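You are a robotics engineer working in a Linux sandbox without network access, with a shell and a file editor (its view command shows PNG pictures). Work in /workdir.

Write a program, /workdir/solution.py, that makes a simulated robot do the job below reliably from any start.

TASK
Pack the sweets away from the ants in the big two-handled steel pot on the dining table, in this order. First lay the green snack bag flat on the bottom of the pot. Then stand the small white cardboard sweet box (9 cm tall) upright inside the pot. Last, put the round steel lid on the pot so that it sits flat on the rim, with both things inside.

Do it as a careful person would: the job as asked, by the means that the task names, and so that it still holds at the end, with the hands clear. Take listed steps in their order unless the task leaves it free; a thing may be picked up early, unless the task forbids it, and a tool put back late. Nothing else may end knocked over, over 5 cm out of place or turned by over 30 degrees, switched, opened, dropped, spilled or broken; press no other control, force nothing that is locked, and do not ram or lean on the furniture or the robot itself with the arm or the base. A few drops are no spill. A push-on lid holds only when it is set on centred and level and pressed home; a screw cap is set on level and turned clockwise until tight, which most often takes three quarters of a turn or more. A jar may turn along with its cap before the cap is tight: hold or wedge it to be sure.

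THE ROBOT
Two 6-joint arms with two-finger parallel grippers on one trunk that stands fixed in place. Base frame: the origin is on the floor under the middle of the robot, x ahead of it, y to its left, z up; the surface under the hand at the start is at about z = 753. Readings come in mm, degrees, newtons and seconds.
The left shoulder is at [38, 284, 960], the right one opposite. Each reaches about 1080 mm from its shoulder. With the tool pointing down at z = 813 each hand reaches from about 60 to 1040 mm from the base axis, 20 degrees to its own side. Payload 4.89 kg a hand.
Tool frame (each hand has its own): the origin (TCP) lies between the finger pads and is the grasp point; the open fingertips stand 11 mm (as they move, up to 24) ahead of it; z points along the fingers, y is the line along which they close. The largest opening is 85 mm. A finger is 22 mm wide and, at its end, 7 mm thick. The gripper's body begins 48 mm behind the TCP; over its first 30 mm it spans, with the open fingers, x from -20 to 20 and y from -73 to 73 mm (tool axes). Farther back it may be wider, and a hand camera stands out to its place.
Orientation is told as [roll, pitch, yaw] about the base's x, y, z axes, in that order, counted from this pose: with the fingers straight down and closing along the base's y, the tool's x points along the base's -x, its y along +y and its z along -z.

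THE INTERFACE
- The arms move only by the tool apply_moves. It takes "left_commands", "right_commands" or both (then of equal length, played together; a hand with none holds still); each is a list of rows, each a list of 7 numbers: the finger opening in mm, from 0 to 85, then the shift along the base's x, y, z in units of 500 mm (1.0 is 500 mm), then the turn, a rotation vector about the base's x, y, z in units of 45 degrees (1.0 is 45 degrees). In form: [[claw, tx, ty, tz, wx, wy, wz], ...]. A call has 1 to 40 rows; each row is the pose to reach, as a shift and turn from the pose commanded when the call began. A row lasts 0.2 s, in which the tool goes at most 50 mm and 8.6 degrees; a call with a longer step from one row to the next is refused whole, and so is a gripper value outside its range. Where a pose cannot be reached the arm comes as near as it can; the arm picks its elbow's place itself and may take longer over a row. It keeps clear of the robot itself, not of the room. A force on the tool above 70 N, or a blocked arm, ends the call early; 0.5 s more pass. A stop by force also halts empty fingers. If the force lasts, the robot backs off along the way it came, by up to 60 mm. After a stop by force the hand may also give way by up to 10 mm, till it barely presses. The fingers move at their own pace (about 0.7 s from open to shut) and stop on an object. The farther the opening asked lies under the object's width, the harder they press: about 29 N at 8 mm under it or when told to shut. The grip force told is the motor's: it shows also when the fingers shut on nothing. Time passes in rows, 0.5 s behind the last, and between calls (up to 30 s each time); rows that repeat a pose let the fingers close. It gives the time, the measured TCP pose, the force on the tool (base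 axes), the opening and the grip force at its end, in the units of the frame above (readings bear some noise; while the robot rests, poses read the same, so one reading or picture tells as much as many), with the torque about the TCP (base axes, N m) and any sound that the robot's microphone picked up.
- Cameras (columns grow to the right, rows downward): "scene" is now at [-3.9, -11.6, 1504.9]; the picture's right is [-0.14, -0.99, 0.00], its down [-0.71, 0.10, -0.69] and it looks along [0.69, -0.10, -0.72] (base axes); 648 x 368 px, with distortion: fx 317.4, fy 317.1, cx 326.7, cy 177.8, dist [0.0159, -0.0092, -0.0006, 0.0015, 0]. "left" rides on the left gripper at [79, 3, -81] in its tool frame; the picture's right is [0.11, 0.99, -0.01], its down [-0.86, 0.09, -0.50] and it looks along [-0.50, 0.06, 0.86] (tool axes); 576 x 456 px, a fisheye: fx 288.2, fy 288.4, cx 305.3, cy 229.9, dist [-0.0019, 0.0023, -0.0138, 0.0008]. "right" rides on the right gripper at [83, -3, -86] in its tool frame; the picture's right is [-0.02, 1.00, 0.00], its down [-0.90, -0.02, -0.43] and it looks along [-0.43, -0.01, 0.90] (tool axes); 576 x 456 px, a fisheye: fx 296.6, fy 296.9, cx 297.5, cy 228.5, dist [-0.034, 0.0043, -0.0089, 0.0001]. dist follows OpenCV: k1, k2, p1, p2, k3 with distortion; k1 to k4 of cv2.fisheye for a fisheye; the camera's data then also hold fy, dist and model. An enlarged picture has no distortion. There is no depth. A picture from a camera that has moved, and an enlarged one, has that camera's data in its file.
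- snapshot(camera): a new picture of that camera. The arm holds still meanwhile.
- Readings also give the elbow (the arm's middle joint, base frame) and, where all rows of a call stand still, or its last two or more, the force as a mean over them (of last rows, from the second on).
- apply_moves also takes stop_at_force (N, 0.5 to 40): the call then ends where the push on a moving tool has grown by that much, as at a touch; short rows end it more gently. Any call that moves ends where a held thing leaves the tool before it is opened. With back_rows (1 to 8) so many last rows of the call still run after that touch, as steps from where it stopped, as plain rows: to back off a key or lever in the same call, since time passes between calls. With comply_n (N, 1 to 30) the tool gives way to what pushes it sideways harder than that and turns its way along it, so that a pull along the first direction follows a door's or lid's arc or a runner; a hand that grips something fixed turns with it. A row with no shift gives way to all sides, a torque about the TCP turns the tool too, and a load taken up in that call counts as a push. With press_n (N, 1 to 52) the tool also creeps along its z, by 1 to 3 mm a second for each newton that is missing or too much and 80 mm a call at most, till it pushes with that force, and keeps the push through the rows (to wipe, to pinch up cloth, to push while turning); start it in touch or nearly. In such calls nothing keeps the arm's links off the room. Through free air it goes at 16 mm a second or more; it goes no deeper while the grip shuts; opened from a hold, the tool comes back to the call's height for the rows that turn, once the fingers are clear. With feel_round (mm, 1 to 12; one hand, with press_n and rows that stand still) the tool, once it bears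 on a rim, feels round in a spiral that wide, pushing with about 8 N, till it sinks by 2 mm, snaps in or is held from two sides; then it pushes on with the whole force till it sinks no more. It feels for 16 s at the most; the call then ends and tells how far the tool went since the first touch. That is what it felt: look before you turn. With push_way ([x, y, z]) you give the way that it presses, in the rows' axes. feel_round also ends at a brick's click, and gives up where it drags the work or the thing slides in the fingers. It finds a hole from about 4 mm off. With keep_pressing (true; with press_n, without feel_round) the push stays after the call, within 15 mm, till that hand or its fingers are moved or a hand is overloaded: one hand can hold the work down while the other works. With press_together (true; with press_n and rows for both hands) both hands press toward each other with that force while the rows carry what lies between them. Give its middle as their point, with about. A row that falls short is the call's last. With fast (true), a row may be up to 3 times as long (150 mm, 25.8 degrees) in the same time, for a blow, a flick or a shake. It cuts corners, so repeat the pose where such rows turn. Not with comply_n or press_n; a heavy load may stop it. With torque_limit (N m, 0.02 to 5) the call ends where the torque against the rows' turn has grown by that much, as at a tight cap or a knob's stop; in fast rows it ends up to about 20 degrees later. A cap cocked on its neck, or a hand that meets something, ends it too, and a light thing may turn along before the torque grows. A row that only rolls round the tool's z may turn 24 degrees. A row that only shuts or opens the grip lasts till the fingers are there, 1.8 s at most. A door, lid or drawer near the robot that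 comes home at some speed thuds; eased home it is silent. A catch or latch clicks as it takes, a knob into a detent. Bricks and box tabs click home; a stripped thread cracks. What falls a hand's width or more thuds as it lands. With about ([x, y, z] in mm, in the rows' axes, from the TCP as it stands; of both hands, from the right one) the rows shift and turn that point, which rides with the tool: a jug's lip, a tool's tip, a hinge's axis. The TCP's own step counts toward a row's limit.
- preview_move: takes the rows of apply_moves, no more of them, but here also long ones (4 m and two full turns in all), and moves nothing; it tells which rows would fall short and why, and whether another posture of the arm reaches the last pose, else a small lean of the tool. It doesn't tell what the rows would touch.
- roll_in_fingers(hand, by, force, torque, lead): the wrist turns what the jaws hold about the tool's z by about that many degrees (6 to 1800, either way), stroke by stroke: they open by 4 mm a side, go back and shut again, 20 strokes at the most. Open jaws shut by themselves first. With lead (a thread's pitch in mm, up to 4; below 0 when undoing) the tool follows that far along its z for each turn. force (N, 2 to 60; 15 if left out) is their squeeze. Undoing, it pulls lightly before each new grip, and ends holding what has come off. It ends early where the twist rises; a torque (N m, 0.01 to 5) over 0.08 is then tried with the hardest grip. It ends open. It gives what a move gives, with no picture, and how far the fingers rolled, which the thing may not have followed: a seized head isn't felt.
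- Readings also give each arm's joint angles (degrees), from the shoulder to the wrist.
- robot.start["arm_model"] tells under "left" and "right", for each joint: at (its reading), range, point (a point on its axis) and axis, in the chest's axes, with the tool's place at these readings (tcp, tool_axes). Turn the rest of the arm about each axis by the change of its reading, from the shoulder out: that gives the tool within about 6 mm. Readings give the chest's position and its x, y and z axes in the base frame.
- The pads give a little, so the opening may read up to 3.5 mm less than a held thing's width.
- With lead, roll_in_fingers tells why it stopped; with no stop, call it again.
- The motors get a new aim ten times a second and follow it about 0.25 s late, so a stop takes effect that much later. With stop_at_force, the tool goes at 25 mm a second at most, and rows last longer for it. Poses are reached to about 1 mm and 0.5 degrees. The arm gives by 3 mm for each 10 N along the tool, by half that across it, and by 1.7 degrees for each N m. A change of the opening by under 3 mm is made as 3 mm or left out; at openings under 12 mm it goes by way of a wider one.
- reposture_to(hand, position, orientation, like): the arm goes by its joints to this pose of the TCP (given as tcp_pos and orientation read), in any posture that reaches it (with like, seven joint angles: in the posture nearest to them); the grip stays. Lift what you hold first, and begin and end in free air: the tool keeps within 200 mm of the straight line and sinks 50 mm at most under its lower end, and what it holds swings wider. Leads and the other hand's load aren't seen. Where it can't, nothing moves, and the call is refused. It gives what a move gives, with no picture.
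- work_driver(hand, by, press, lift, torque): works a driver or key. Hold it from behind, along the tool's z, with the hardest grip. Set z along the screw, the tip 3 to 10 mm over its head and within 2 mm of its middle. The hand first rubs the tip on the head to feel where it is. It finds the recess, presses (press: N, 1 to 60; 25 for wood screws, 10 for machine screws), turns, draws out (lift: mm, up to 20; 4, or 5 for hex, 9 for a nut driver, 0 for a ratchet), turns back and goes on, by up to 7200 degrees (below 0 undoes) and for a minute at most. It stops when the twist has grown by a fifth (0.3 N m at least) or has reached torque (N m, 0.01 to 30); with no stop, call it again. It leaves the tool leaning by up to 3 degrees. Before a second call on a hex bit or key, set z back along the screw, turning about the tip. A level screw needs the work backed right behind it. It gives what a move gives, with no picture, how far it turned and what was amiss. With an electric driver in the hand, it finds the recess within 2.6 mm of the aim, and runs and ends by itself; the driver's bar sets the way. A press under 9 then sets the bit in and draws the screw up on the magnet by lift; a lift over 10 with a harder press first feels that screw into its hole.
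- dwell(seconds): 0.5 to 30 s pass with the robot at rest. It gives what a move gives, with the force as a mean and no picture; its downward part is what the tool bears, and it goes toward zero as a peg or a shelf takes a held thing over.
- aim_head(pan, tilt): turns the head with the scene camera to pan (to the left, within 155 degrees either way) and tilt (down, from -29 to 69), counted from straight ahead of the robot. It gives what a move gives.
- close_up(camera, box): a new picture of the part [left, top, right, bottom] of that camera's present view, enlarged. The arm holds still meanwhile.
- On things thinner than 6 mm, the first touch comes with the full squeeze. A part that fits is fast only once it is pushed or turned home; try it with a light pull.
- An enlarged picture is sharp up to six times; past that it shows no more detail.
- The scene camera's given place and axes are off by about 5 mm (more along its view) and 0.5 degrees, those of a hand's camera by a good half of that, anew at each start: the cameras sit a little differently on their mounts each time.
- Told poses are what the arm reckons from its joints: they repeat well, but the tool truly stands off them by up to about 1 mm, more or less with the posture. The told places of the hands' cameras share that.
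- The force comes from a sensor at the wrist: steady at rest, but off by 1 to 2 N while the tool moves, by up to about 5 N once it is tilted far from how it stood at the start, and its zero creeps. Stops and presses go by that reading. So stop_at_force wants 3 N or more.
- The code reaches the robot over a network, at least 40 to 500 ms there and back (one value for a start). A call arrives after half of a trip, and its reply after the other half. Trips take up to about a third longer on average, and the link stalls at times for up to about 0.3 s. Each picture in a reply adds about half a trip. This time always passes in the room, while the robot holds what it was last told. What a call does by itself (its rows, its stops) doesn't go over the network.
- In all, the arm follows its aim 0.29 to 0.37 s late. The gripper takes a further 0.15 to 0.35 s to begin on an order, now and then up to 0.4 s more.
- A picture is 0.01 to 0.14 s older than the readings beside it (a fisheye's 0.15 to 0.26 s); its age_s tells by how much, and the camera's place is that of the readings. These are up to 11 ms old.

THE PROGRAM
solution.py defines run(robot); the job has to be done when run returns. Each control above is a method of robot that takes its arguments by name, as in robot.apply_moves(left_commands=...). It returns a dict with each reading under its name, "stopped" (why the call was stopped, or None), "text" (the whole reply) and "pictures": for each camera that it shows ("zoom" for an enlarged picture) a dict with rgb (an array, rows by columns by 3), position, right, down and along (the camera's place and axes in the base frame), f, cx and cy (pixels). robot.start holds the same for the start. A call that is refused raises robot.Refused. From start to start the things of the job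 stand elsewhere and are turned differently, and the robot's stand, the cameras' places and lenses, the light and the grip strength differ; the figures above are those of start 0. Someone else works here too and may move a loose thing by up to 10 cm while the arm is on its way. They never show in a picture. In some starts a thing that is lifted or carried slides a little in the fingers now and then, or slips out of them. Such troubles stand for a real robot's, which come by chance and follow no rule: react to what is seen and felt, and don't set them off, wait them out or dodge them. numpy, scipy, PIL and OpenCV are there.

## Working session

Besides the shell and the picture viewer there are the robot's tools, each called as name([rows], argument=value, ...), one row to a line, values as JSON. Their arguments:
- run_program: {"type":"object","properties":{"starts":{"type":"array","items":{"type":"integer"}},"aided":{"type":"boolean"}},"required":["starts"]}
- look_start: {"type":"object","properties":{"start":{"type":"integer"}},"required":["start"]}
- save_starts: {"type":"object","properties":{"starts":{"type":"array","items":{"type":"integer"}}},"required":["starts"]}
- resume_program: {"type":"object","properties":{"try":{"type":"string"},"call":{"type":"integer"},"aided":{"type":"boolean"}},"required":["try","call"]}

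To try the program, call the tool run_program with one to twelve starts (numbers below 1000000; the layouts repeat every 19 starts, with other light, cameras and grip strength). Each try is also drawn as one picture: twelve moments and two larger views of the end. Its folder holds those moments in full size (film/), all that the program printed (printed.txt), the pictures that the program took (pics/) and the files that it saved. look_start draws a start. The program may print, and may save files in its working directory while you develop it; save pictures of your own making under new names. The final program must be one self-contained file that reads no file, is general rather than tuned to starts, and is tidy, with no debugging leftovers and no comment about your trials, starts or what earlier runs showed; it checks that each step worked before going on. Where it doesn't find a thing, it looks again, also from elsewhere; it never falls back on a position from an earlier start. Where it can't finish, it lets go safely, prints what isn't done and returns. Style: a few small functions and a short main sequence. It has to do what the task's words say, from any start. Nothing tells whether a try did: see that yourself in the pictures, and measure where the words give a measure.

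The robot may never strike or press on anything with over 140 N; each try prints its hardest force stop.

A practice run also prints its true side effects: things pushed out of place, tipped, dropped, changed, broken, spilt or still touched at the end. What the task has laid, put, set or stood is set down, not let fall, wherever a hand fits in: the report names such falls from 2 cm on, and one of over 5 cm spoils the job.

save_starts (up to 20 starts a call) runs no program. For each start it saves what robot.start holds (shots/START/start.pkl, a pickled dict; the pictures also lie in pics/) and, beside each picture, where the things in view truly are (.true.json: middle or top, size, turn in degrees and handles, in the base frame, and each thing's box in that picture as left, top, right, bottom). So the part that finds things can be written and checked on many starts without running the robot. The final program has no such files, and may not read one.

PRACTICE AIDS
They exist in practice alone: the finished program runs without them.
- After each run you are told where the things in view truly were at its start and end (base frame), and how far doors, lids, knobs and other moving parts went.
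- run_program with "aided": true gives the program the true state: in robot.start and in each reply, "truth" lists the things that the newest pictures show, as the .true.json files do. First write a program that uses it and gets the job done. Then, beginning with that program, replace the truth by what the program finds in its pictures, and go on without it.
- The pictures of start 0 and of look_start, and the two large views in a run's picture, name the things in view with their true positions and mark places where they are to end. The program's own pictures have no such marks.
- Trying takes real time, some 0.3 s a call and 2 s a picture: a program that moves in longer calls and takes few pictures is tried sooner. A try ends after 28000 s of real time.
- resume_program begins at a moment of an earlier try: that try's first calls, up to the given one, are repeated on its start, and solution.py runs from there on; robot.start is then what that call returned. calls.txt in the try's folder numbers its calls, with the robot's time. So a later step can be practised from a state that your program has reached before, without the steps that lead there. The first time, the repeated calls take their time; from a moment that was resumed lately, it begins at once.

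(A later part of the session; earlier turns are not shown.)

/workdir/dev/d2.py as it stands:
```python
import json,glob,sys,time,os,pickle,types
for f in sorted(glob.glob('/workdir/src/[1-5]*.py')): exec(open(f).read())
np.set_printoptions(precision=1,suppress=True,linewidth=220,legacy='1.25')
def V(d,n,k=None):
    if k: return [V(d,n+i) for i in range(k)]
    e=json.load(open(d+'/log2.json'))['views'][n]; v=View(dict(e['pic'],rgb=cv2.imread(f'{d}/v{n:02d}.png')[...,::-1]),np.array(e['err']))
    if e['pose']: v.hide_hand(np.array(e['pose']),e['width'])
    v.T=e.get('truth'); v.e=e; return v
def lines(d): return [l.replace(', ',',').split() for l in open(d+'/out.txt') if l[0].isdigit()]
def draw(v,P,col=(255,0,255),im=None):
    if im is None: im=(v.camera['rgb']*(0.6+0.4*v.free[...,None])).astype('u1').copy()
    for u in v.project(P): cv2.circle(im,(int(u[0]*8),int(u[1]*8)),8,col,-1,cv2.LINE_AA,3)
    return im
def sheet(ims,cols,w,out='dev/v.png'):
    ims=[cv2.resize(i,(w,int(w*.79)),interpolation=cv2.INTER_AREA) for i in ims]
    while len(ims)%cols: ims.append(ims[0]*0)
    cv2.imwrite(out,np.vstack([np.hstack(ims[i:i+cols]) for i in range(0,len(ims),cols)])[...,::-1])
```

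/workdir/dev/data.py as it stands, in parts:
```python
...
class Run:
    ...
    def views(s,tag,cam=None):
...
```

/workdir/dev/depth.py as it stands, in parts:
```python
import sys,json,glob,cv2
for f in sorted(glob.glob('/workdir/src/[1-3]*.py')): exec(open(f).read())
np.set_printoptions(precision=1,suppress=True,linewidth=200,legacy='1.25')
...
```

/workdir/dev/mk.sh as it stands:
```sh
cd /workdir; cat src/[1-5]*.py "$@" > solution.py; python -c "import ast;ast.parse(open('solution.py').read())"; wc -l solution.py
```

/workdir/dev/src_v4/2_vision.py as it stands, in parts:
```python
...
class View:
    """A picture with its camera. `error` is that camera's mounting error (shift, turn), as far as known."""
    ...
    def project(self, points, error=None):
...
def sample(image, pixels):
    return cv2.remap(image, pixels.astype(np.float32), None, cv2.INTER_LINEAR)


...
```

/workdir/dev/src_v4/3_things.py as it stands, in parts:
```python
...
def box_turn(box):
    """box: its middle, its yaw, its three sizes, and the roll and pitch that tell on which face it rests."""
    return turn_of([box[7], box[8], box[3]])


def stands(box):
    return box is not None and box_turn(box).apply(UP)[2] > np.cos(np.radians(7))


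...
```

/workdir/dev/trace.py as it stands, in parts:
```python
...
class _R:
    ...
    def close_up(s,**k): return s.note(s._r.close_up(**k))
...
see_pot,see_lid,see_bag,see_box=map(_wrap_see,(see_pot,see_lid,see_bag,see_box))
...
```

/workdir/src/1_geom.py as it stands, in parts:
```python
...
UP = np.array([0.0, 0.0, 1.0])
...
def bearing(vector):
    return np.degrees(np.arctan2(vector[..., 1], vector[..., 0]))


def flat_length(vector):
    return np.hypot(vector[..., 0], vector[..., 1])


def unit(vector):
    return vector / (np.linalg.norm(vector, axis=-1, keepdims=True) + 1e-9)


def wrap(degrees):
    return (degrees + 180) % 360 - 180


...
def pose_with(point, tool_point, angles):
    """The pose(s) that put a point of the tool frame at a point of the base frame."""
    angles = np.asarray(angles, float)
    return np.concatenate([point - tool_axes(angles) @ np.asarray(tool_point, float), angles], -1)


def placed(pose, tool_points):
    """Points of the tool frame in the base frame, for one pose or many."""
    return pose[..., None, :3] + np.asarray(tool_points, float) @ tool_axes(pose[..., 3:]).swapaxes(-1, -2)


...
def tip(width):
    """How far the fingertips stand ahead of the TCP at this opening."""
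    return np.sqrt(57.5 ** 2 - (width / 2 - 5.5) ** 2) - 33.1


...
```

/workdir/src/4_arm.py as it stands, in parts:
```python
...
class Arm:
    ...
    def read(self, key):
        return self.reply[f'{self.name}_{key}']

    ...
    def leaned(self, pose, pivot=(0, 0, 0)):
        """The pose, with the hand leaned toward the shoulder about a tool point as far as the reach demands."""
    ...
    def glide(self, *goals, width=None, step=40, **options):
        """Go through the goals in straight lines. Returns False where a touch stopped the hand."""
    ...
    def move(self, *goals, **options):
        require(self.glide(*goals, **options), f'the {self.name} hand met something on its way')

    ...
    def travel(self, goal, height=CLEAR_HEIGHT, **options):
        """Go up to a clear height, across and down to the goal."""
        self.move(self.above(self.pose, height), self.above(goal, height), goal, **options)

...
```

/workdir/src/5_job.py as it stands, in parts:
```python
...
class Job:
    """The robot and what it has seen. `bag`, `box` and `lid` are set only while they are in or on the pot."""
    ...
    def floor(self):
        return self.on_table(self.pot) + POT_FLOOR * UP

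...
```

View /workdir/dev/v.png

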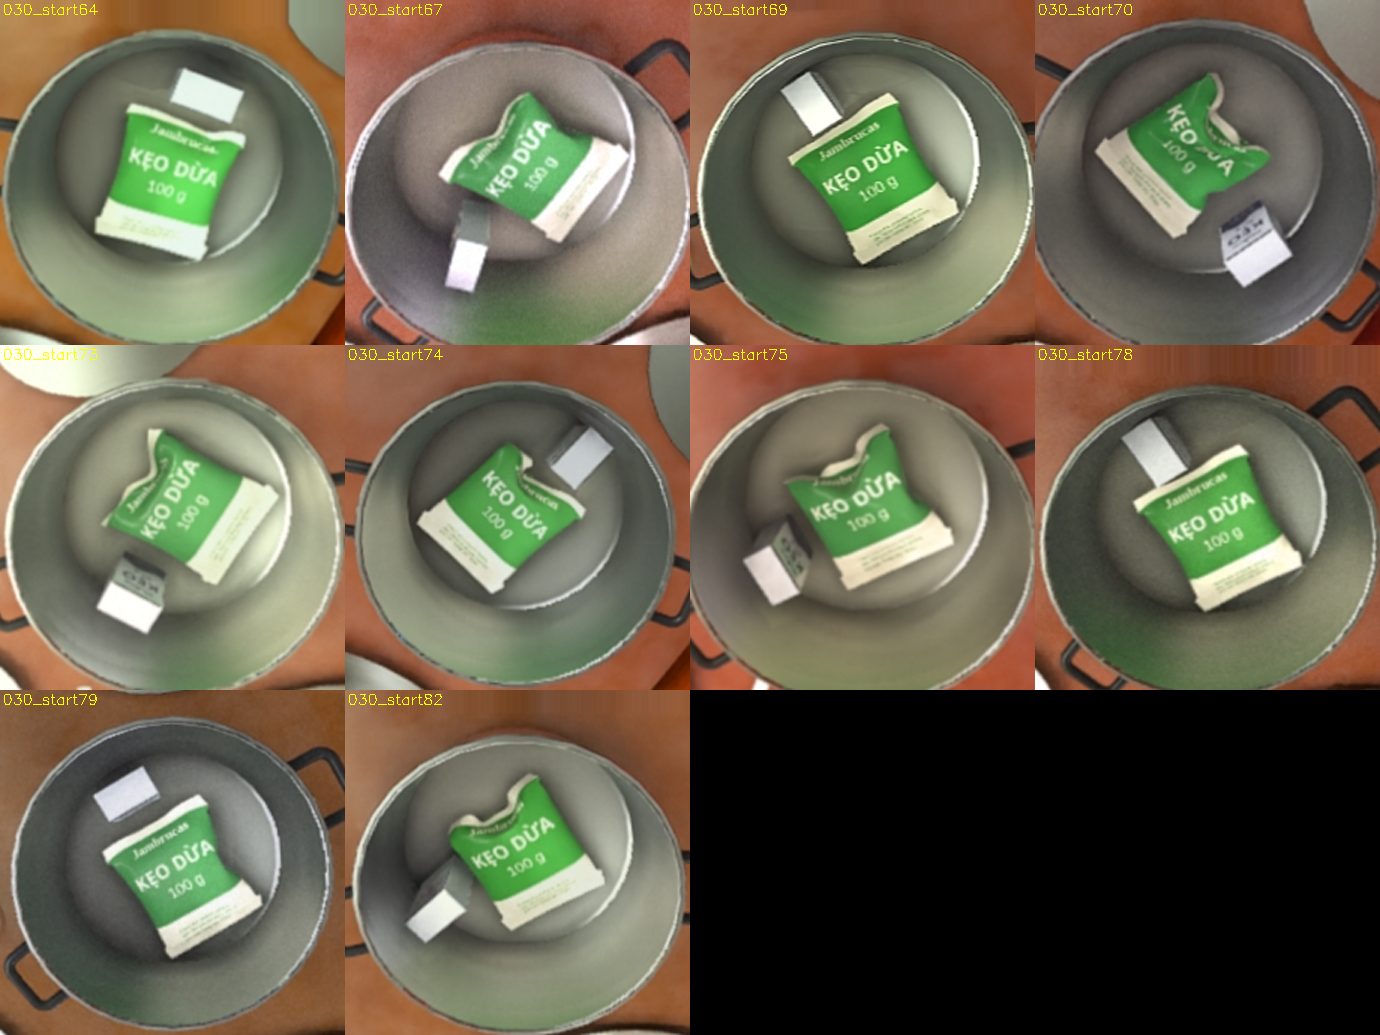

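```bash
cd /workdir; for r in 026 027 028 029 030; do echo -n "$r: "; for d in runs/${r}_*; do grep -h "see_bag.*+3.*| T" $d/out.txt | grep -v None | head -1 | sed 's/.*| T//' | awk '{printf "%s ",$5}'; done; echo; done; python - <<'EOF'
import json
L=json.load(open('/workdir/runs/030_start67/log2.json'))
print(L['views'][22]['truth']['coconut candy bag']); print(L['views'][12]['truth']['coconut candy bag'])
T=json.load(open('/workdir/shots/0/pics/000_scene.true.json'))
T=T if isinstance(T,list) else T['things']
for t in T:
    if 'centre' not in t or 'goal' in t['name']: print(t)
EOF
cat dev/x_swivel.py | head -40; cat dev/hang.py
```

```text
026: 
027: 32 43 32 43 37 
028: 39 43 36 31 36 31 36 43 
029: 37 33 39 31 45 31 35 31 31 37 
030: 34 49 31 49 42 38 43 32 35 38 
{'name': 'coconut candy bag', 'centre': [888.0, 21.0, 762.0], 'corners': [[822.0, 45.0, 790.0], [847.0, -54.0, 769.0], [971.0, 1.0, 758.0], [923.0, 99.0, 762.0]], 'top_z': 790.0}
{'name': 'coconut candy bag', 'centre': [573.0, -169.0, 755.0], 'corners': [[510.0, -109.0, 758.0], [528.0, -244.0, 758.0], [636.0, -229.0, 758.0], [618.0, -95.0, 757.0]], 'top_z': 769.0}

def run(robot):
    np.set_printoptions(precision=0,suppress=True,linewidth=200,legacy='1.25')
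    T={}; n=[0]; out=open('out.txt','w',buffering=1)
    def note(r): T.update({t['name']:t for t in r['truth'] if 'centre' in t}); return r
    def snap(box=(130,40,470,380)):
        r=note(robot.close_up(camera=arm.name,box=list(box))); cv2.imwrite('c%02d.png'%n[0],r['pictures']['zoom']['rgb'][...,::-1]); n[0]+=1
        B=T['coconut candy bag']; t=placed(arm.pose,[[0,0,tip(0)]])[0]; C=np.array(B['corners']); A=tool_axes(arm.pose[3:])
        d=np.linalg.norm(B['centre']-t); C=C[np.argsort(np.linalg.norm(C-t,axis=1))]
        print('%d/%d'%(L/2-d,(B['centre']-t)@A[:,0]),end=' ',file=out)
    note(robot.start); job=Job(robot); job.make_way()
    k0=which(robot)
    for i in range(N):
        name=list(VARS)[(k0+i)%len(VARS)]; lean,depth,d1,z0,z1,slow,W,side=VARS[name]
        note(robot.snapshot(camera='scene'))
        p=T['stock pot']; job.table=p['foot_top_z'][0]; B=T['coconut candy bag']
        C=np.array(B['corners']); order=np.argsort(-C[:,1]); m=C[order[:2]].mean(0); outward=unit((m-C.mean(0))*[1,1,0]); seal=job.on_table(m)+side*np.cross(outward,UP); flip=1
        if i==0: L=2*np.linalg.norm(m-C.mean(0)); arm=job.nearest(seal); print('L %d'%L,file=out); home=(seal,outward)
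        else:
            short=L-2*np.linalg.norm(m-C.mean(0)); print('=> top %d short %d'%(B['top_z']-job.table,short),file=out)
            if B['top_z']-job.table>31 or short>5: break
        print(name,end=' ',file=out)
        def pose(distance, height, width=W,lean=lean): return pinch_pose(seal + distance * outward + height * UP, bearing(outward), flip, lean, width)
        arm.travel(pose(6, 25), width=W); h=5.7
        arm.move(pose(6, h+z0),pose(-depth, h+z0), step=4)
        widths=[w for w in range(W-6,7,-6) for _ in range(slow)]+[0]*4
        arm.play(np.array([pose(-depth-d1*(1-w/W), h+z0 + (z1-z0) * (1 - w / W), w) for w in widths]), widths); snap()
        arm.move(pose(-20, 70, 0), pose(-45, 130, 0, 33), step=12); snap()
        seal,outward=home
        arm.move(pose(-45,260,0,33),pose(60,260,0,33)+[0,0,0,0,0,30],step=25); snap()
        arm.move(pose(-45,260,0,33),step=25); snap()
        for _ in range(2): arm.reply=robot.dwell(seconds=4); snap()
        arm.move(pose(-120,142,0,33),step=10); snap()
        arm.move(pose(-122,127,0,33),pose(-85,116,0,36),pose(-45,90,0,45),pose(-20,55,0,50),pose(-10,25,0,52),step=8)
        arm.move(pose(-10,25,W),pose(-10,25,W),pose(-10,25,W),pose(-10,25,W),width=W); arm.move(pose(20,40),step=8)
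        job.make_way()
    robot.aim_head(pan=150,tilt=-20)
from d2 import *
np.set_printoptions(precision=0)
for d in sys.argv[1:]:
    L=json.load(open(d+'/log2.json'))['views']
    for n,e in enumerate(L):
        if e['pose'] and e['width']<3 and 'coconut candy bag' in e['truth']:
            p=np.array(e['pose']); t=placed(p,[[0,0,tip(0)]])[0]; z=tool_axes(p[3:])[:,2]; hd=bearing(-z); F=np.array([way(hd),way(hd+90),UP])
            B=e['truth']['coconut candy bag']; C=(np.array(B['corners'])-t)@F.T; C=C[np.argsort(C[:,2])]
            if abs(B['centre'][2]-t[2])<90: print(d[5:],n,'mid',(B['centre']-t)@F.T,'far',C[0],C[1],'near',C[2],C[3])
```

```bash
cd /workdir; ls runs | sed 's/_start.*//' | uniq -c | tr '\n' ' '; echo; cat dev/x_soft.py | cut -c1-260; echo ------; head -12 dev/x_var.py | cut -c1-330; echo -----; head -8 dev/x_pinch.py | cut -c1-300; grep -l "^VARS" runs/*/solution.py | sed 's/_start.*//' | uniq | while read r; do f=$(ls -d ${r}_* | head -1); echo $r; grep -h "^VARS" $f/solution.py | cut -c1-400; done
```

```text
      1 002       1 003       6 004       3 005       1 006       1 007       1 008       4 009      12 010       3 011       3 012      12 013       9 014       8 015      12 016       4 017       4 018       3 019       8 020      10 021       7 022      10 023       6 024       8 025      12 026       7 027       8 028      10 029      10 030 

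def run(robot):
    np.set_printoptions(precision=0,suppress=True,linewidth=200,legacy='1.25')
    lean,depth,z0,z1,slow=(55,18,0,10,2)
    T={}; n=[0]; out=open('out.txt','w',buffering=1)
    def note(r): T.update({t['name']:t for t in r['truth'] if 'centre' in t}); return r
    def snap(box=(190,170,420,380)):
        r=note(robot.close_up(camera=arm.name,box=list(box))); cv2.imwrite('c%02d.png'%n[0],r['pictures']['zoom']['rgb'][...,::-1]); n[0]+=1
    note(robot.start); job=Job(robot); job.make_way(); note(robot.snapshot(camera='scene'))
    p=T['stock pot']; job.table=p['foot_top_z'][0]; job.pot=np.r_[p['centre'][:2],job.table+150,118]
    arm=job.nearest(job.pot); flip=1
    def pose(distance, height, width=PINCH_WIDTH): return pinch_pose(seal + distance * outward + height * UP, bearing(outward), flip, lean, width)
    def tell(s):
        snap(); B=T['coconut candy bag']; f=lambda p:(np.array(p)-arm.pose[:3])@tool_axes(arm.pose[3:])-[0,0,24]
        C=f(B['corners']); C=C[np.argsort(np.linalg.norm(C,axis=1))][:2]
        print(s,round(arm.reply['t']),'mid',f(B['centre']),*C[np.argsort(C[:,0])],'w%s'%int(10*arm.read('width')),'f%d'%arm.read('finger_force'),file=out)
    for shut in (3,2,1.2,0.6):
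        C=np.array(T['coconut candy bag']['corners']); order=np.argsort(-C[:,1]); m=C[order[:2]].mean(0); outward=unit((m-C.mean(0))*[1,1,0]); seal=job.on_table(m)
        if shut==3: arm.travel(pose(6, 25), width=PINCH_WIDTH)
        h=5.7
        arm.move(pose(6,25),pose(6, h+z0),pose(-depth, h+z0), step=4,width=PINCH_WIDTH)
        widths=[w for w in (26,20,14,8) for _ in range(slow)]+[shut]*4
        arm.play(np.array([pose(-depth, h+z0 + (z1-z0) * (1 - w / PINCH_WIDTH), w) for w in widths]), widths); tell('PINCH %d'%(10*shut))
        p0=arm.pose; arc=[shifted(p0,120*np.sin(a)*UP-120*(1-np.cos(a))*outward) for a in np.radians([0,25,50,75])]
        try:
            arm.move(*arc[1:], shifted(arc[-1],40*UP), step=12); tell('up')
            arm.reply=robot.dwell(seconds=8); tell('dwell')
            arm.move(*arc[::-1],step=6); arm.release(PINCH_WIDTH)
        except Trouble as t: print(t,file=out)
        snap()
------

PATHS=dict(cur=list(LAYING),new=[(10,295,36),(0,165,35),(-65,146,34),(-66,137,34),(-32,126,34),(0,114,30),(20,98,19),(30,72,8),(34,46,1)])
VARS=dict(C=(52,13,0.8,10,2,1,'new',12))
VAR={k:'C' for k in range(19)}
-----

OLD=[(5, 295, 38), (5, 145, 38), (-50, 138, 38), (-50, 119, 36), (-25, 106, 33), (-3, 88, 24), (13, 69, 14), (29, 42, 2)]
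NEW=[(5, 295, 38), (5, 155, 38), (-70, 146, 30), (-68, 130, 30), (-40, 120, 35), (-12, 103, 30), (10, 81, 20), (24, 60, 8), (31, 46, 1)]
#        lean depth z0 z1 slow path
VARS=[(50, 12, 1, 10, 2, NEW),(50, 16, 0, 11, 2, NEW),(55, 15, 0, 10, 2, NEW),(45, 13, 1, 11, 2, NEW)]
def run(robot):
    np.set_printoptions(precision=0,suppress=True,linewidth=200,legacy='1.25')
    k=which(robot)%len(VARS); lean,depth,z0,z1,slow,path=VARS[k]; LAYING[:]=path
runs/015
VARS=[(45, 8, 0, 7, 1, NEW),(45, 8, 4, 12, 3, NEW),(55, 8, 2, 10, 3, NEW),(55, 11, 1, 10, 3, NEW)]
runs/016
VARS=[(50, 12, 1, 10, 2, NEW),(50, 16, 0, 11, 2, NEW),(55, 15, 0, 10, 2, NEW),(45, 13, 1, 11, 2, NEW)]
runs/023
VARS=dict(A=(52,13,0.8,10,2,1,'cur',5),B=(52,13,0.8,10,2,0,'cur',5))
runs/024
VARS=dict(d13=(52,13,0,0.8,10,2,32,0),d18=(52,18,0,0.8,10,2,32,0),d23=(52,23,0,0.8,10,2,32,0))
runs/025
VARS=dict(s7=(52,13,0,0.8,10,2,32,7),s12=(52,13,0,0.8,10,2,32,12))
runs/026
VARS=dict(C=(52,13,0.8,10,2,1,'new',12))
```

```bash
cd /workdir; for s in 67 70 73 75 82; do t=$(grep "see_bag v20+3" runs/030_start$s/out.txt | cut -d' ' -f1); echo -n "$s $t: "; awk -v t=$t '$2>=t-1 && $2<=t+2' runs/030_start$s/calls.txt | tr '\n' ';'; echo; done
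cat > dev/x_pat.py <<'EOF'

def run(robot):
    np.set_printoptions(precision=0,suppress=True,linewidth=200,legacy='1.25')
    T={}; n=[0]
    def note(r): T.update({t['name']:t for t in r['truth'] if 'centre' in t}); return r
    job=Job(robot); arm=max(job.arms,key=lambda a:a.pose[0]); home=arm.pose
    def tell(s):
        arm.travel(home,width=85)
        r=note(robot.close_up(camera=arm.name,box=[190,20,420,230])); cv2.imwrite('c%02d.png'%n[0],r['pictures']['zoom']['rgb'][...,::-1]); n[0]+=1
        B=T['coconut candy bag']; z=T['stock pot']['foot_top_z'][0]+5; C=np.array(B['corners'])
        print(s,'top',B['top_z']-z,'z',C[:,2]-z,'sides',np.linalg.norm(C-np.roll(C,1,0),axis=1),'mid',np.array(B['centre'])-[*T['stock pot']['centre'][:2],z]); return C
    C=tell('start'); p=T['stock pot']; job.table=p['foot_top_z'][0]; job.pot=np.r_[p['centre'][:2],job.table+150,118]
    def pose(point,h):
        hd=bearing(point-job.floor)
        return arm.leaned(pose_with(np.r_[point[:2],job.floor[2]+h],[0,0,tip(0)],[0,0,wrap(hd+180)]),[0,0,tip(0)])
    def pat(point,h):
        arm.travel(pose(point,60),width=0); ok=arm.glide(pose(point,h),step=2,stop_at_force=6); print('  reached',ok,round(placed(arm.pose,[[0,0,tip(0)]])[0,2]-job.floor[2]),arm.read('ft_force'))
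    for k,(i,f,h) in enumerate([(0,.2,10),(1,.2,10),(None,.45,14),(None,.7,14)]):
        near=C[np.argsort(flat_length(C))[:2]]; near=near[np.argsort(-near[:,2])] if k==0 else near[np.argsort(flat_length(near-first))]
        if k==0: first=near[0]
        c=near.mean(0) if i is None else near[i]; pt=c+f*(C.mean(0)-c); pat(pt,h)
        if k==3: arm.move(pose(c,8),step=4)
        C=tell('pat%d'%k)
EOF
sh dev/mk.sh dev/x_pat.py
```

```text
67 158: 62 158.0 s apply_moves;63 158.2 s snapshot;
70 141: 59 141.4 s apply_moves;60 141.5 s snapshot;
73 166: 62 166.5 s apply_moves;63 166.8 s snapshot;
75 166: 60 165.9 s apply_moves;61 166.4 s snapshot;
82 150: 62 150.0 s apply_moves;63 150.1 s snapshot;
985 solution.py
```

resume_program(try="runs/030_start67", call=62, aided=true)

```text
start 67: the program ran to its end; ended at 220 s after 19 calls; force stops 0; side effects: none; picture: runs/031_start67/film.png
truly, at the start (base frame, mm): coconut candy bag middle [573.0, -169.0, 755.0]; sweet box middle [685.0, -242.0, 783.0], turned -155.0 degrees; pot lid middle [605.0, 99.0, 763.0], turned 107.0 degrees; stock pot middle [875.0, 8.0, 816.0], turned 103.0 degrees; vitamin tub middle [817.0, -376.0, 916.0], turned 137.0 degrees; tea box middle [569.0, -447.0, 781.0], turned 106.0 degrees; tea glass middle [796.0, -231.0, 796.0], turned 138.0 degrees; milk powder tin middle [820.0, -379.0, 819.0], turned 137.0 degrees
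truly, at the end (base frame, mm): coconut candy bag middle [829.0, 13.0, 760.0]; stock pot top [842.0, -1.0, 746.0], turned 113.0 degrees; sweet box middle [685.0, -242.0, 783.0], turned -155.0 degrees; pot lid middle [605.0, 99.0, 763.0], turned 107.0 degrees; stock pot middle [842.0, -1.0, 816.0], turned 113.0 degrees; tea glass middle [796.0, -231.0, 796.0], turned 138.0 degrees; tea box middle [569.0, -447.0, 781.0], turned 106.0 degrees; small glass middle [595.0, -513.0, 784.0], turned 94.0 degrees; vitamin tub middle [817.0, -376.0, 916.0], turned 137.0 degrees
start top 44.0 z [44. 23. 12. 16.] sides [118. 104. 136. 109.] mid [13. 13. 16.]
  reached False 15 [1.0, 0.2, -0.2]
pat0 top 43.0 z [43. 22. 14. 17.] sides [119. 106. 137. 110.] mid [14. 11. 16.]
  reached False 15 [0.5, -0.4, 1.8]
pat1 top 43.0 z [43. 23. 13. 16.] sides [119. 105. 136. 110.] mid [14. 12. 16.]
  reached False 21 [1.1, -0.3, -0.9]
pat2 top 36.0 z [36. 20. 19. 18.] sides [122. 107. 133. 109.] mid [15. 13. 16.]
  reached True 14 [0.4, -0.7, 0.5]
pat3 top 35.0 z [13.  4.  9. 17.] sides [101. 131. 110. 132.] mid [-13.  14.  14.]
```

resume_program(try="runs/030_start70", call=59, aided=true)

```text
start 70: the program ran to its end; ended at 203 s after 19 calls; force stops 0; side effects: none; picture: runs/032_start70/film.png
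truly, at the start (base frame, mm): coconut candy bag middle [497.0, -225.0, 755.0]; sweet box middle [453.0, -391.0, 785.0], turned 154.0 degrees; pot lid middle [557.0, 28.0, 762.0], turned 105.0 degrees; stock pot middle [809.0, -72.0, 816.0], turned 84.0 degrees; vitamin tub middle [684.0, -400.0, 919.0], turned 99.0 degrees; milk powder tin middle [685.0, -404.0, 820.0], turned 99.0 degrees; tea box middle [463.0, -503.0, 783.0], turned 94.0 degrees; tea glass middle [777.0, -322.0, 796.0], turned 85.0 degrees; small glass middle [490.0, -570.0, 783.0], turned 80.0 degrees
truly, at the end (base frame, mm): coconut candy bag middle [796.0, -49.0, 763.0]; stock pot top [779.0, -55.0, 746.0], turned 95.0 degrees; sweet box middle [453.0, -391.0, 785.0], turned 154.0 degrees; pot lid middle [557.0, 28.0, 762.0], turned 105.0 degrees; stock pot middle [779.0, -55.0, 816.0], turned 95.0 degrees; vitamin tub middle [684.0, -400.0, 919.0], turned 99.0 degrees; tea glass middle [777.0, -322.0, 796.0], turned 85.0 degrees
start top 45.0 z [19.  8. 34. 32.] sides [ 86. 129. 109. 113.] mid [ -5. -17.  19.]
  reached False 27 [-0.4, 0.4, -0.1]
pat0 top 45.0 z [19.  8. 34. 32.] sides [ 86. 129. 108. 115.] mid [ -2. -15.  19.]
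  reached True 10 [-0.1, 0.3, -0.4]
pat1 top 45.0 z [22.  8. 33. 32.] sides [ 84. 134. 109. 114.] mid [ 15. -10.  19.]
  reached False 23 [-0.3, 0.2, -0.6]
pat2 top 44.0 z [21. 10. 25. 32.] sides [ 86. 134. 109. 120.] mid [17. -9. 18.]
  reached True 14 [-0.4, 0.4, 0.5]
pat3 top 51.0 z [43. 13. 32. 10.] sides [113.  91. 131. 102.] mid [17.  6. 17.]
```

resume_program(try="runs/030_start75", call=60, aided=true)

```text
start 75: the program ran to its end; ended at 238 s after 19 calls; force stops 0; side effects: none; picture: runs/033_start75/film.png
truly, at the start (base frame, mm): coconut candy bag middle [616.0, 7.0, 769.0]; sweet box middle [672.0, -122.0, 797.0], turned 56.0 degrees; pot lid middle [648.0, 254.0, 776.0], turned 85.0 degrees; stock pot middle [910.0, 166.0, 830.0], turned 101.0 degrees; vitamin tub middle [806.0, -220.0, 938.0], turned 137.0 degrees; tea box middle [608.0, -261.0, 795.0], turned 158.0 degrees
truly, at the end (base frame, mm): coconut candy bag middle [866.0, 159.0, 776.0]; stock pot top [886.0, 158.0, 760.0], turned 110.0 degrees; sweet box middle [672.0, -122.0, 797.0], turned 56.0 degrees; pot lid middle [648.0, 254.0, 776.0], turned 85.0 degrees; stock pot middle [886.0, 158.0, 830.0], turned 110.0 degrees; tea glass middle [873.0, -55.0, 810.0], turned 105.0 degrees; vitamin tub middle [806.0, -220.0, 938.0], turned 137.0 degrees
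start top 39.0 z [10. 19. 14. 19.] sides [127.  95. 124. 110.] mid [ 1.  2. 14.]
  reached True 12 [-1.5, -0.2, 1.5]
pat0 top 39.0 z [17. 12. 18. 10.] sides [ 94. 125. 110. 128.] mid [ 3.  6. 14.]
  reached True 10 [-0.1, 0.2, 0.4]
pat1 top 40.0 z [13. 17. 13. 18.] sides [128.  95. 125. 110.] mid [18. 12. 14.]
  reached False 18 [-0.1, -0.1, -0.5]
pat2 top 39.0 z [18. 16. 13. 19.] sides [129.  94. 125. 109.] mid [24. 10. 14.]
  reached True 14 [-0.4, 0.1, 0.6]
pat3 top 40.0 z [ 8.  1. 30. 32.] sides [126. 107. 134.  69.] mid [-20.   1.  16.]
```

```bash
cd /workdir; for f in runs/*/out.txt; do awk -v f=$f '/ plan /{p=$3} / grip /{g=$1} /left the tool/{print f,p,$1-g,$5,$6,$7}' $f; done; for s in 40 43 44 45 47 49 52 54; do echo == $s; sed -n '/FORCE/,$p' runs/029_start$s/out.txt | grep "see_box.*+3\|plan box" | head -2 | cut -c1-230; done; python - <<'EOF'
import sys,json,glob,cv2
for f in sorted(glob.glob('/workdir/src/[1-3]*.py')): exec(open(f).read())
ims=[]
for d in sorted(glob.glob('runs/029_*')):
    txt=open(d+'/out.txt').read().split('FORCE')[1]; n=int([l for l in txt.split('\n') if 'see_bag' in l and '+3' in l][0].split()[2][1:].split('+')[0])+2
    L=json.load(open(d+'/log2.json')); c=[c for c in L['calls'] if c[0]=='see_bag' and c[1][-1]==n][0]
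    im=cv2.imread(f'{d}/v{n:02d}.png'); v=View(dict(L['views'][n]['pic'],rgb=im[...,::-1]),np.zeros(6))
    u=v.project(np.array(c[2])+40*UP); im=cv2.resize(cv2.getRectSubPix(im,(230,230),tuple(u)),(300,300),interpolation=cv2.INTER_CUBIC)
    cv2.putText(im,d[5:]+' v%d'%(n-2),(2,14),0,.5,(0,255,255)); ims.append(im)
cv2.imwrite('dev/v.png',np.vstack([np.hstack(ims[i:i+5]) for i in range(0,len(ims),5)]))
EOF
```

```text
runs/009_start5/out.txt (15.72558530678763, 0 'stopped in row
runs/010_start11/out.txt (14.320168606425993, 0 row 4 (right
runs/010_start2/out.txt left 0 row 4 (left
runs/010_start5/out.txt right 0 row 5 (right
runs/013_start33/out.txt lid 2 [-0.5, 0.2, -0.1]
runs/027_start48/out.txt box 1 [-0.3, -0.2, 0.1]
runs/027_start55/out.txt bag 56 [-0.4, 0.8, -0.3]
runs/027_start58/out.txt bag 292 [-221.8, -144.4, -0.5]
runs/027_start61/out.txt box 5 [-143.6, -172.5, 55.1]
runs/028_start48/out.txt box 3 [151.0, -159.3, -5.3]
runs/029_start51/out.txt box 5 [-181.7, -198.4, 53.4]
runs/029_start52/out.txt lid 2 [-303.0, 93.2, -171.1]
runs/030_start73/out.txt lid 2 [0.1, 0.0, -0.7]
runs/030_start73/out.txt lid 2 [0.2, 0.5, -0.3]
runs/030_start82/out.txt box 2 [0.4, -0.3, -0.4]
runs/030_start82/out.txt lid 3 [-258.4, 115.9, -98.0]
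== 40
231 see_box v31+3 [835.3, 131.7, 796.1, 34.6, 49.1, 28.4, 87.5, -0.4, 0.2] m1.02 0.89 0.32 m0.87 0.43 0.36 m1.18 0.47 0.37 | T [836.0, 131.0, 796.0] yaw -147.0 tilt 0
254 see_box v35+3 [835.5, 131.5, 796.0, 34.0, 49.1, 28.2, 87.2, -0.7, 0.3] m1.03 0.91 0.29 m0.86 0.39 0.35 m1.16 0.45 0.4 | T [836.0, 131.0, 796.0] yaw -147.0 tilt 0
== 43
190 see_box v31+3 [945.3, -103.4, 772.6, 146.2, 48.5, 29.3, 85.2, 91.3, -0.8] m0.92 0.51 0.26 m1.01 0.66 0.32 m0.72 0.42 0.34 | T [944.0, -105.0, 778.0] yaw -34.0 tilt 92
== 44
222 see_box v31+3 [919.5, -29.7, 801.2, 52.4, 49.4, 28.1, 87.8, 0.8, -0.2] m1.47 0.86 0.43 m0.80 0.41 0.29 m1.24 0.52 0.32 | T [920.0, -30.0, 801.0] yaw 52.0 tilt 0
243 see_box v35+3 [919.4, -28.8, 801.5, 51.5, 49.2, 28.2, 88.1, 0.7, -0.2] m1.46 0.89 0.42 m0.80 0.41 0.42 m1.24 0.55 0.33 | T [920.0, -30.0, 801.0] yaw 52.0 tilt 0
== 45
190 see_box v31+3 [846.3, -127.2, 805.2, 5.8, 48.8, 28.1, 86.0, 0.1, -0.2] m1.29 0.83 0.44 m0.78 0.28 0.41 m1.15 0.48 0.3 | T [845.0, -126.0, 805.0] yaw -174.0 tilt 0
212 see_box v35+3 [846.4, -127.2, 805.2, 5.9, 48.9, 28.1, 86.1, 0.1, -0.2] m1.30 0.83 0.46 m0.79 0.3 0.4 m1.16 0.5 0.32 | T [845.0, -126.0, 805.0] yaw -174.0 tilt 0
== 47
227 see_box v31+3 [905.3, 16.4, 780.2, 58.0, 46.8, 28.8, 84.2, 89.8, -0.5] m0.97 0.41 0.7 m1.19 0.95 0.4 m1.04 0.37 0.66 | T [905.0, 18.0, 781.0] yaw 59.0 tilt 91
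250 see_box v35+3 [905.1, 16.7, 780.2, 58.1, 46.8, 28.7, 84.4, 89.6, -0.5] m0.96 0.4 0.64 m1.20 0.94 0.39 m1.03 0.39 0.61 | T [905.0, 18.0, 781.0] yaw 59.0 tilt 91
== 49
186 see_box v31+3 [800.5, -147.6, 776.2, 79.7, 47.6, 29.0, 85.9, 89.4, -0.6] m0.89 0.51 0.32 m1.18 0.83 0.38 m1.05 0.55 0.26 | T [803.0, -148.0, 788.0] yaw -100.0 tilt 73
== 52
213 see_box v31+3 [749.1, 116.5, 800.8, 112.4, 49.7, 27.7, 86.9, 1.6, 0.7] m1.48 0.88 0.27 m0.90 0.34 0.37 m1.18 0.36 0.47 | T [750.0, 120.0, 801.0] yaw 112.0 tilt 0
213 plan box 15.4 left [756, 120, 846, -1, 26, 22] 50 [746, 125, 846, 0, 24, 12]
== 54
246 see_box v31+3 [827.1, 151.7, 790.6, 173.1, 48.6, 27.5, 86.8, 0.5, 1.5] m1.02 0.89 0.38 m0.75 0.45 0.45 m1.14 0.37 0.5 | T [826.0, 152.0, 791.0] yaw 175.0 tilt 0
246 plan box 15.2 left [825, 146, 836, 2, 23, -96] 49 [820, 151, 836, 0, 24, -84]
```

View /workdir/dev/v.png

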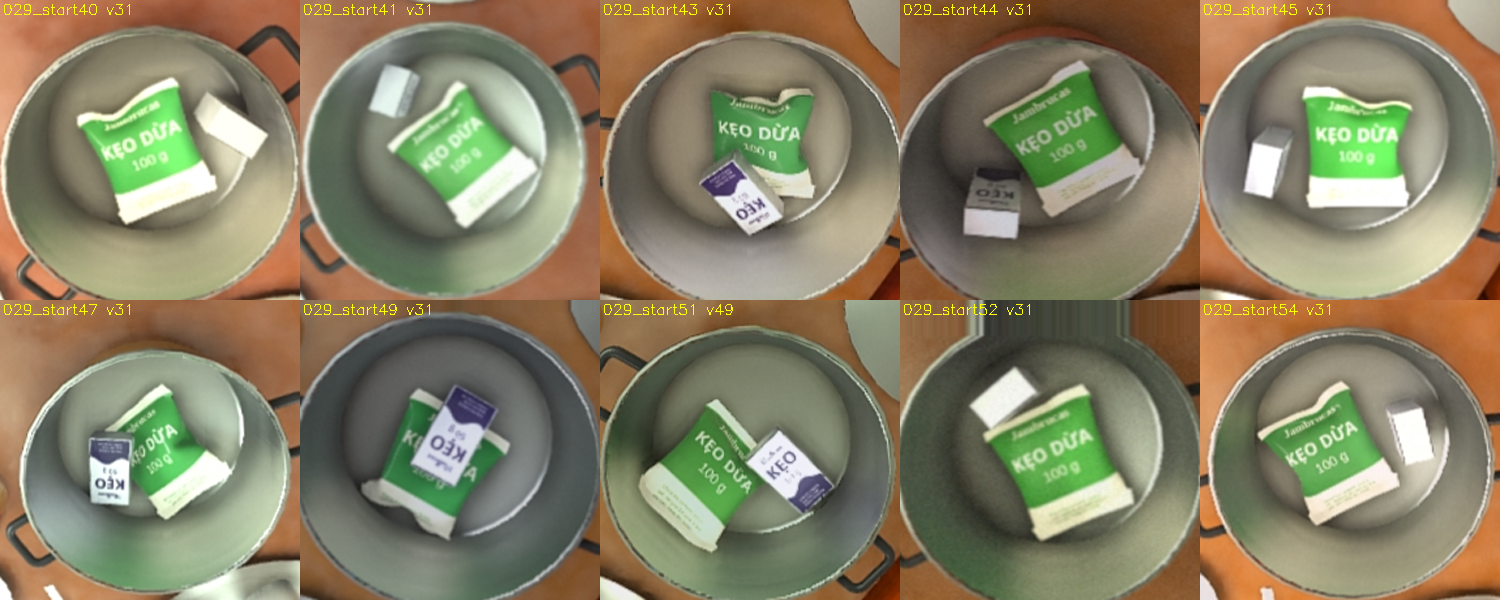

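```bash
cd /workdir; nproc; cat > dev/t8.py <<'EOF'
from d2 import *
from multiprocessing import Pool
cv2.setNumThreads(1)
def darker(views, box):
    turn, darker,w = box_turn(box), 0,0
    for view, end in itertools.product(views, (1, -1)):
        facing = unit(turn.inv().apply(view.position - box[:3]))[1]
        strip = np.linspace([-0.3, 0.5, 0.4], [0.3, 0.5, 0.4], 9) * [1, np.sign(facing), end] * box[4:7]
        light = sample(view.lab, view.project(box[:3] + turn.apply(strip))[None])[..., 0].mean()
        darker += end * light * max(abs(facing) - 0.15, 0); w+=max(abs(facing) - 0.15, 0)/2
    return round(darker,1),round(w,2)
def one(a):
    d,c=a; views=V(d,c[1][0],len(c[1])); b=see_box(views,np.array(c[2]),c[3]); t=views[-1].T.get('sweet box')
    if b is None or not stands(b): return ''
    return '%s v%d tilt %s %s; '%(d[8:].replace('_start','/'),c[1][0],t and t['tilt'],darker(views,b))
J=[(d,c) for d in sorted(glob.glob('../runs/02[789]_*')+glob.glob('../runs/030_*')) for c in json.load(open(d+'/log2.json'))['calls'] if c[0]=='see_box' and len(c[1])==4]
with Pool(4) as p: print(*p.map(one,J),sep='')
EOF
cd dev && time python t8.py
```

```text
2
027/48 v23 tilt 0 (10.5, 0.34); 027/48 v33 tilt 0 (11.1, 0.35); 027/50 v23 tilt 0 (20.1, 0.61); 027/55 v32 tilt 0 (14.9, 0.54); 027/57 v23 tilt 0 (21.6, 0.64); 027/61 v23 tilt 0 (20.0, 0.62); 028/46 v23 tilt 0 (18.3, 0.59); 028/46 v44 tilt 0 (14.2, 0.51); 028/48 v23 tilt 0 (10.7, 0.35); 028/48 v65 tilt 0 (12.3, 0.49); 028/50 v23 tilt 0 (20.4, 0.62); 028/53 v23 tilt 0 (11.3, 0.38); 028/53 v44 tilt 0 (16.5, 0.55); 028/56 v23 tilt 0 (11.5, 0.38); 028/56 v55 tilt 0 (14.6, 0.52); 028/57 v23 tilt 0 (21.8, 0.64); 028/57 v64 tilt 0 (15.7, 0.54); 028/58 v23 tilt 0 (20.9, 0.6); 028/58 v55 tilt 0 (14.7, 0.49); 028/61 v23 tilt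 0 (19.9, 0.61); 028/61 v44 tilt 0 (19.8, 0.48); 029/40 v23 tilt 0 (11.9, 0.35); 029/41 v23 tilt 0 (20.4, 0.5); 029/43 v23 tilt 0 (9.9, 0.34); 029/44 v23 tilt 0 (23.3, 0.52); 029/45 v23 tilt 0 (26.9, 0.73); 029/47 v23 tilt 0 (15.0, 0.53); 029/49 v23 tilt 0 (18.9, 0.62); 029/51 v23 tilt 0 (18.3, 0.43); 029/51 v33 tilt 180 (-2.5, 0.35); 029/51 v41 tilt 180 (-2.6, 0.35); 029/51 v59 tilt 0 (14.9, 0.47); 029/52 v23 tilt 0 (15.3, 0.48); 029/54 v23 tilt 0 (24.9, 0.62); 030/64 v23 tilt 0 (23.4, 0.62); 030/67 v23 tilt 0 (10.4, 0.35); 030/69 v23 tilt 0 (14.1, 0.52); 030/70 v23 tilt 0 (16.6, 0.45); 030/73 v23 tilt 0 (25.8, 0.68); 030/74 v23 tilt 0 (10.4, 0.45); 030/75 v23 tilt 0 (8.5, 0.35); 030/78 v23 tilt 0 (10.7, 0.35); 030/79 v23 tilt 0 (20.0, 0.53); 030/82 v23 tilt 0 (20.4, 0.49); 030/82 v33 tilt 0 (20.1, 0.5); 
real	2m45.515s
user	5m8.660s
sys	0m2.297s
```

```bash
cd /workdir; cat > dev/t9.py <<'EOF'
import glob,re,numpy as np
F=[];P=[]
for f in sorted(glob.glob('runs/02[789]_*/out.txt')+glob.glob('runs/03*/out.txt')+glob.glob('runs/013*/out.txt')):
    pot=None
    for l in open(f):
        w=l.replace(', ',',').split()
        if len(w)<4: continue
        if w[1]=='see_pot' and w[3]!='None': pot=eval(w[3])
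        if w[1]=='see_box' and w[2].endswith('+3') and 'T' in w:
            t=eval(w[w.index('T')+1]); inside=np.hypot(t[0]-pot[0],t[1]-pot[1])<115
            s=[round(float(w[i][1:])+float(w[i+1]),2) for i in (4,7,10)]; sup=[max(float(w[i+1]),float(w[i+2])) for i in (4,7,10)]
            (P if inside else F).append(s+sup)
            if inside!=(w[3]!='None'): print(f[5:16],l[:230])
F=np.array(F);P=np.array(P); print(len(F),np.sort(F,0)[-4:]); print(len(P),np.sort(P,0)[:12,[0,3]].T)
EOF
python dev/t9.py
```

```text
029_start52 264 see_box v38+3 [741.0, 122.4, 801.0, 103.4, 49.1, 27.8, 87.7, 0.2, 0.7] m1.47 0.83 0.29 m0.87 0.36 0.36 m1.19 0.38 0.43 | T [741.0, 126.0, 801.0] yaw 102.0 tilt 0

029_start52 302 see_box v48+3 [741.1, 122.3, 800.7, 103.3, 49.2, 27.8, 87.1, 0.2, 0.9] m1.48 0.88 0.27 m0.86 0.37 0.34 m1.19 0.37 0.42 | T [741.0, 126.0, 801.0] yaw 102.0 tilt 0

96 [[1.46 1.46 1.78 0.57 0.55 0.54]
 [1.49 1.47 1.79 0.59 0.55 0.54]
 [2.3  1.47 1.8  0.83 0.58 0.55]
 [2.36 1.5  1.82 0.88 0.63 0.55]]
86 [[1.24 1.25 1.25 1.26 1.26 1.26 1.27 1.27 1.28 1.29 1.29 1.29]
 [0.4  0.4  0.41 0.42 0.43 0.43 0.43 0.43 0.44 0.45 0.46 0.49]]
```

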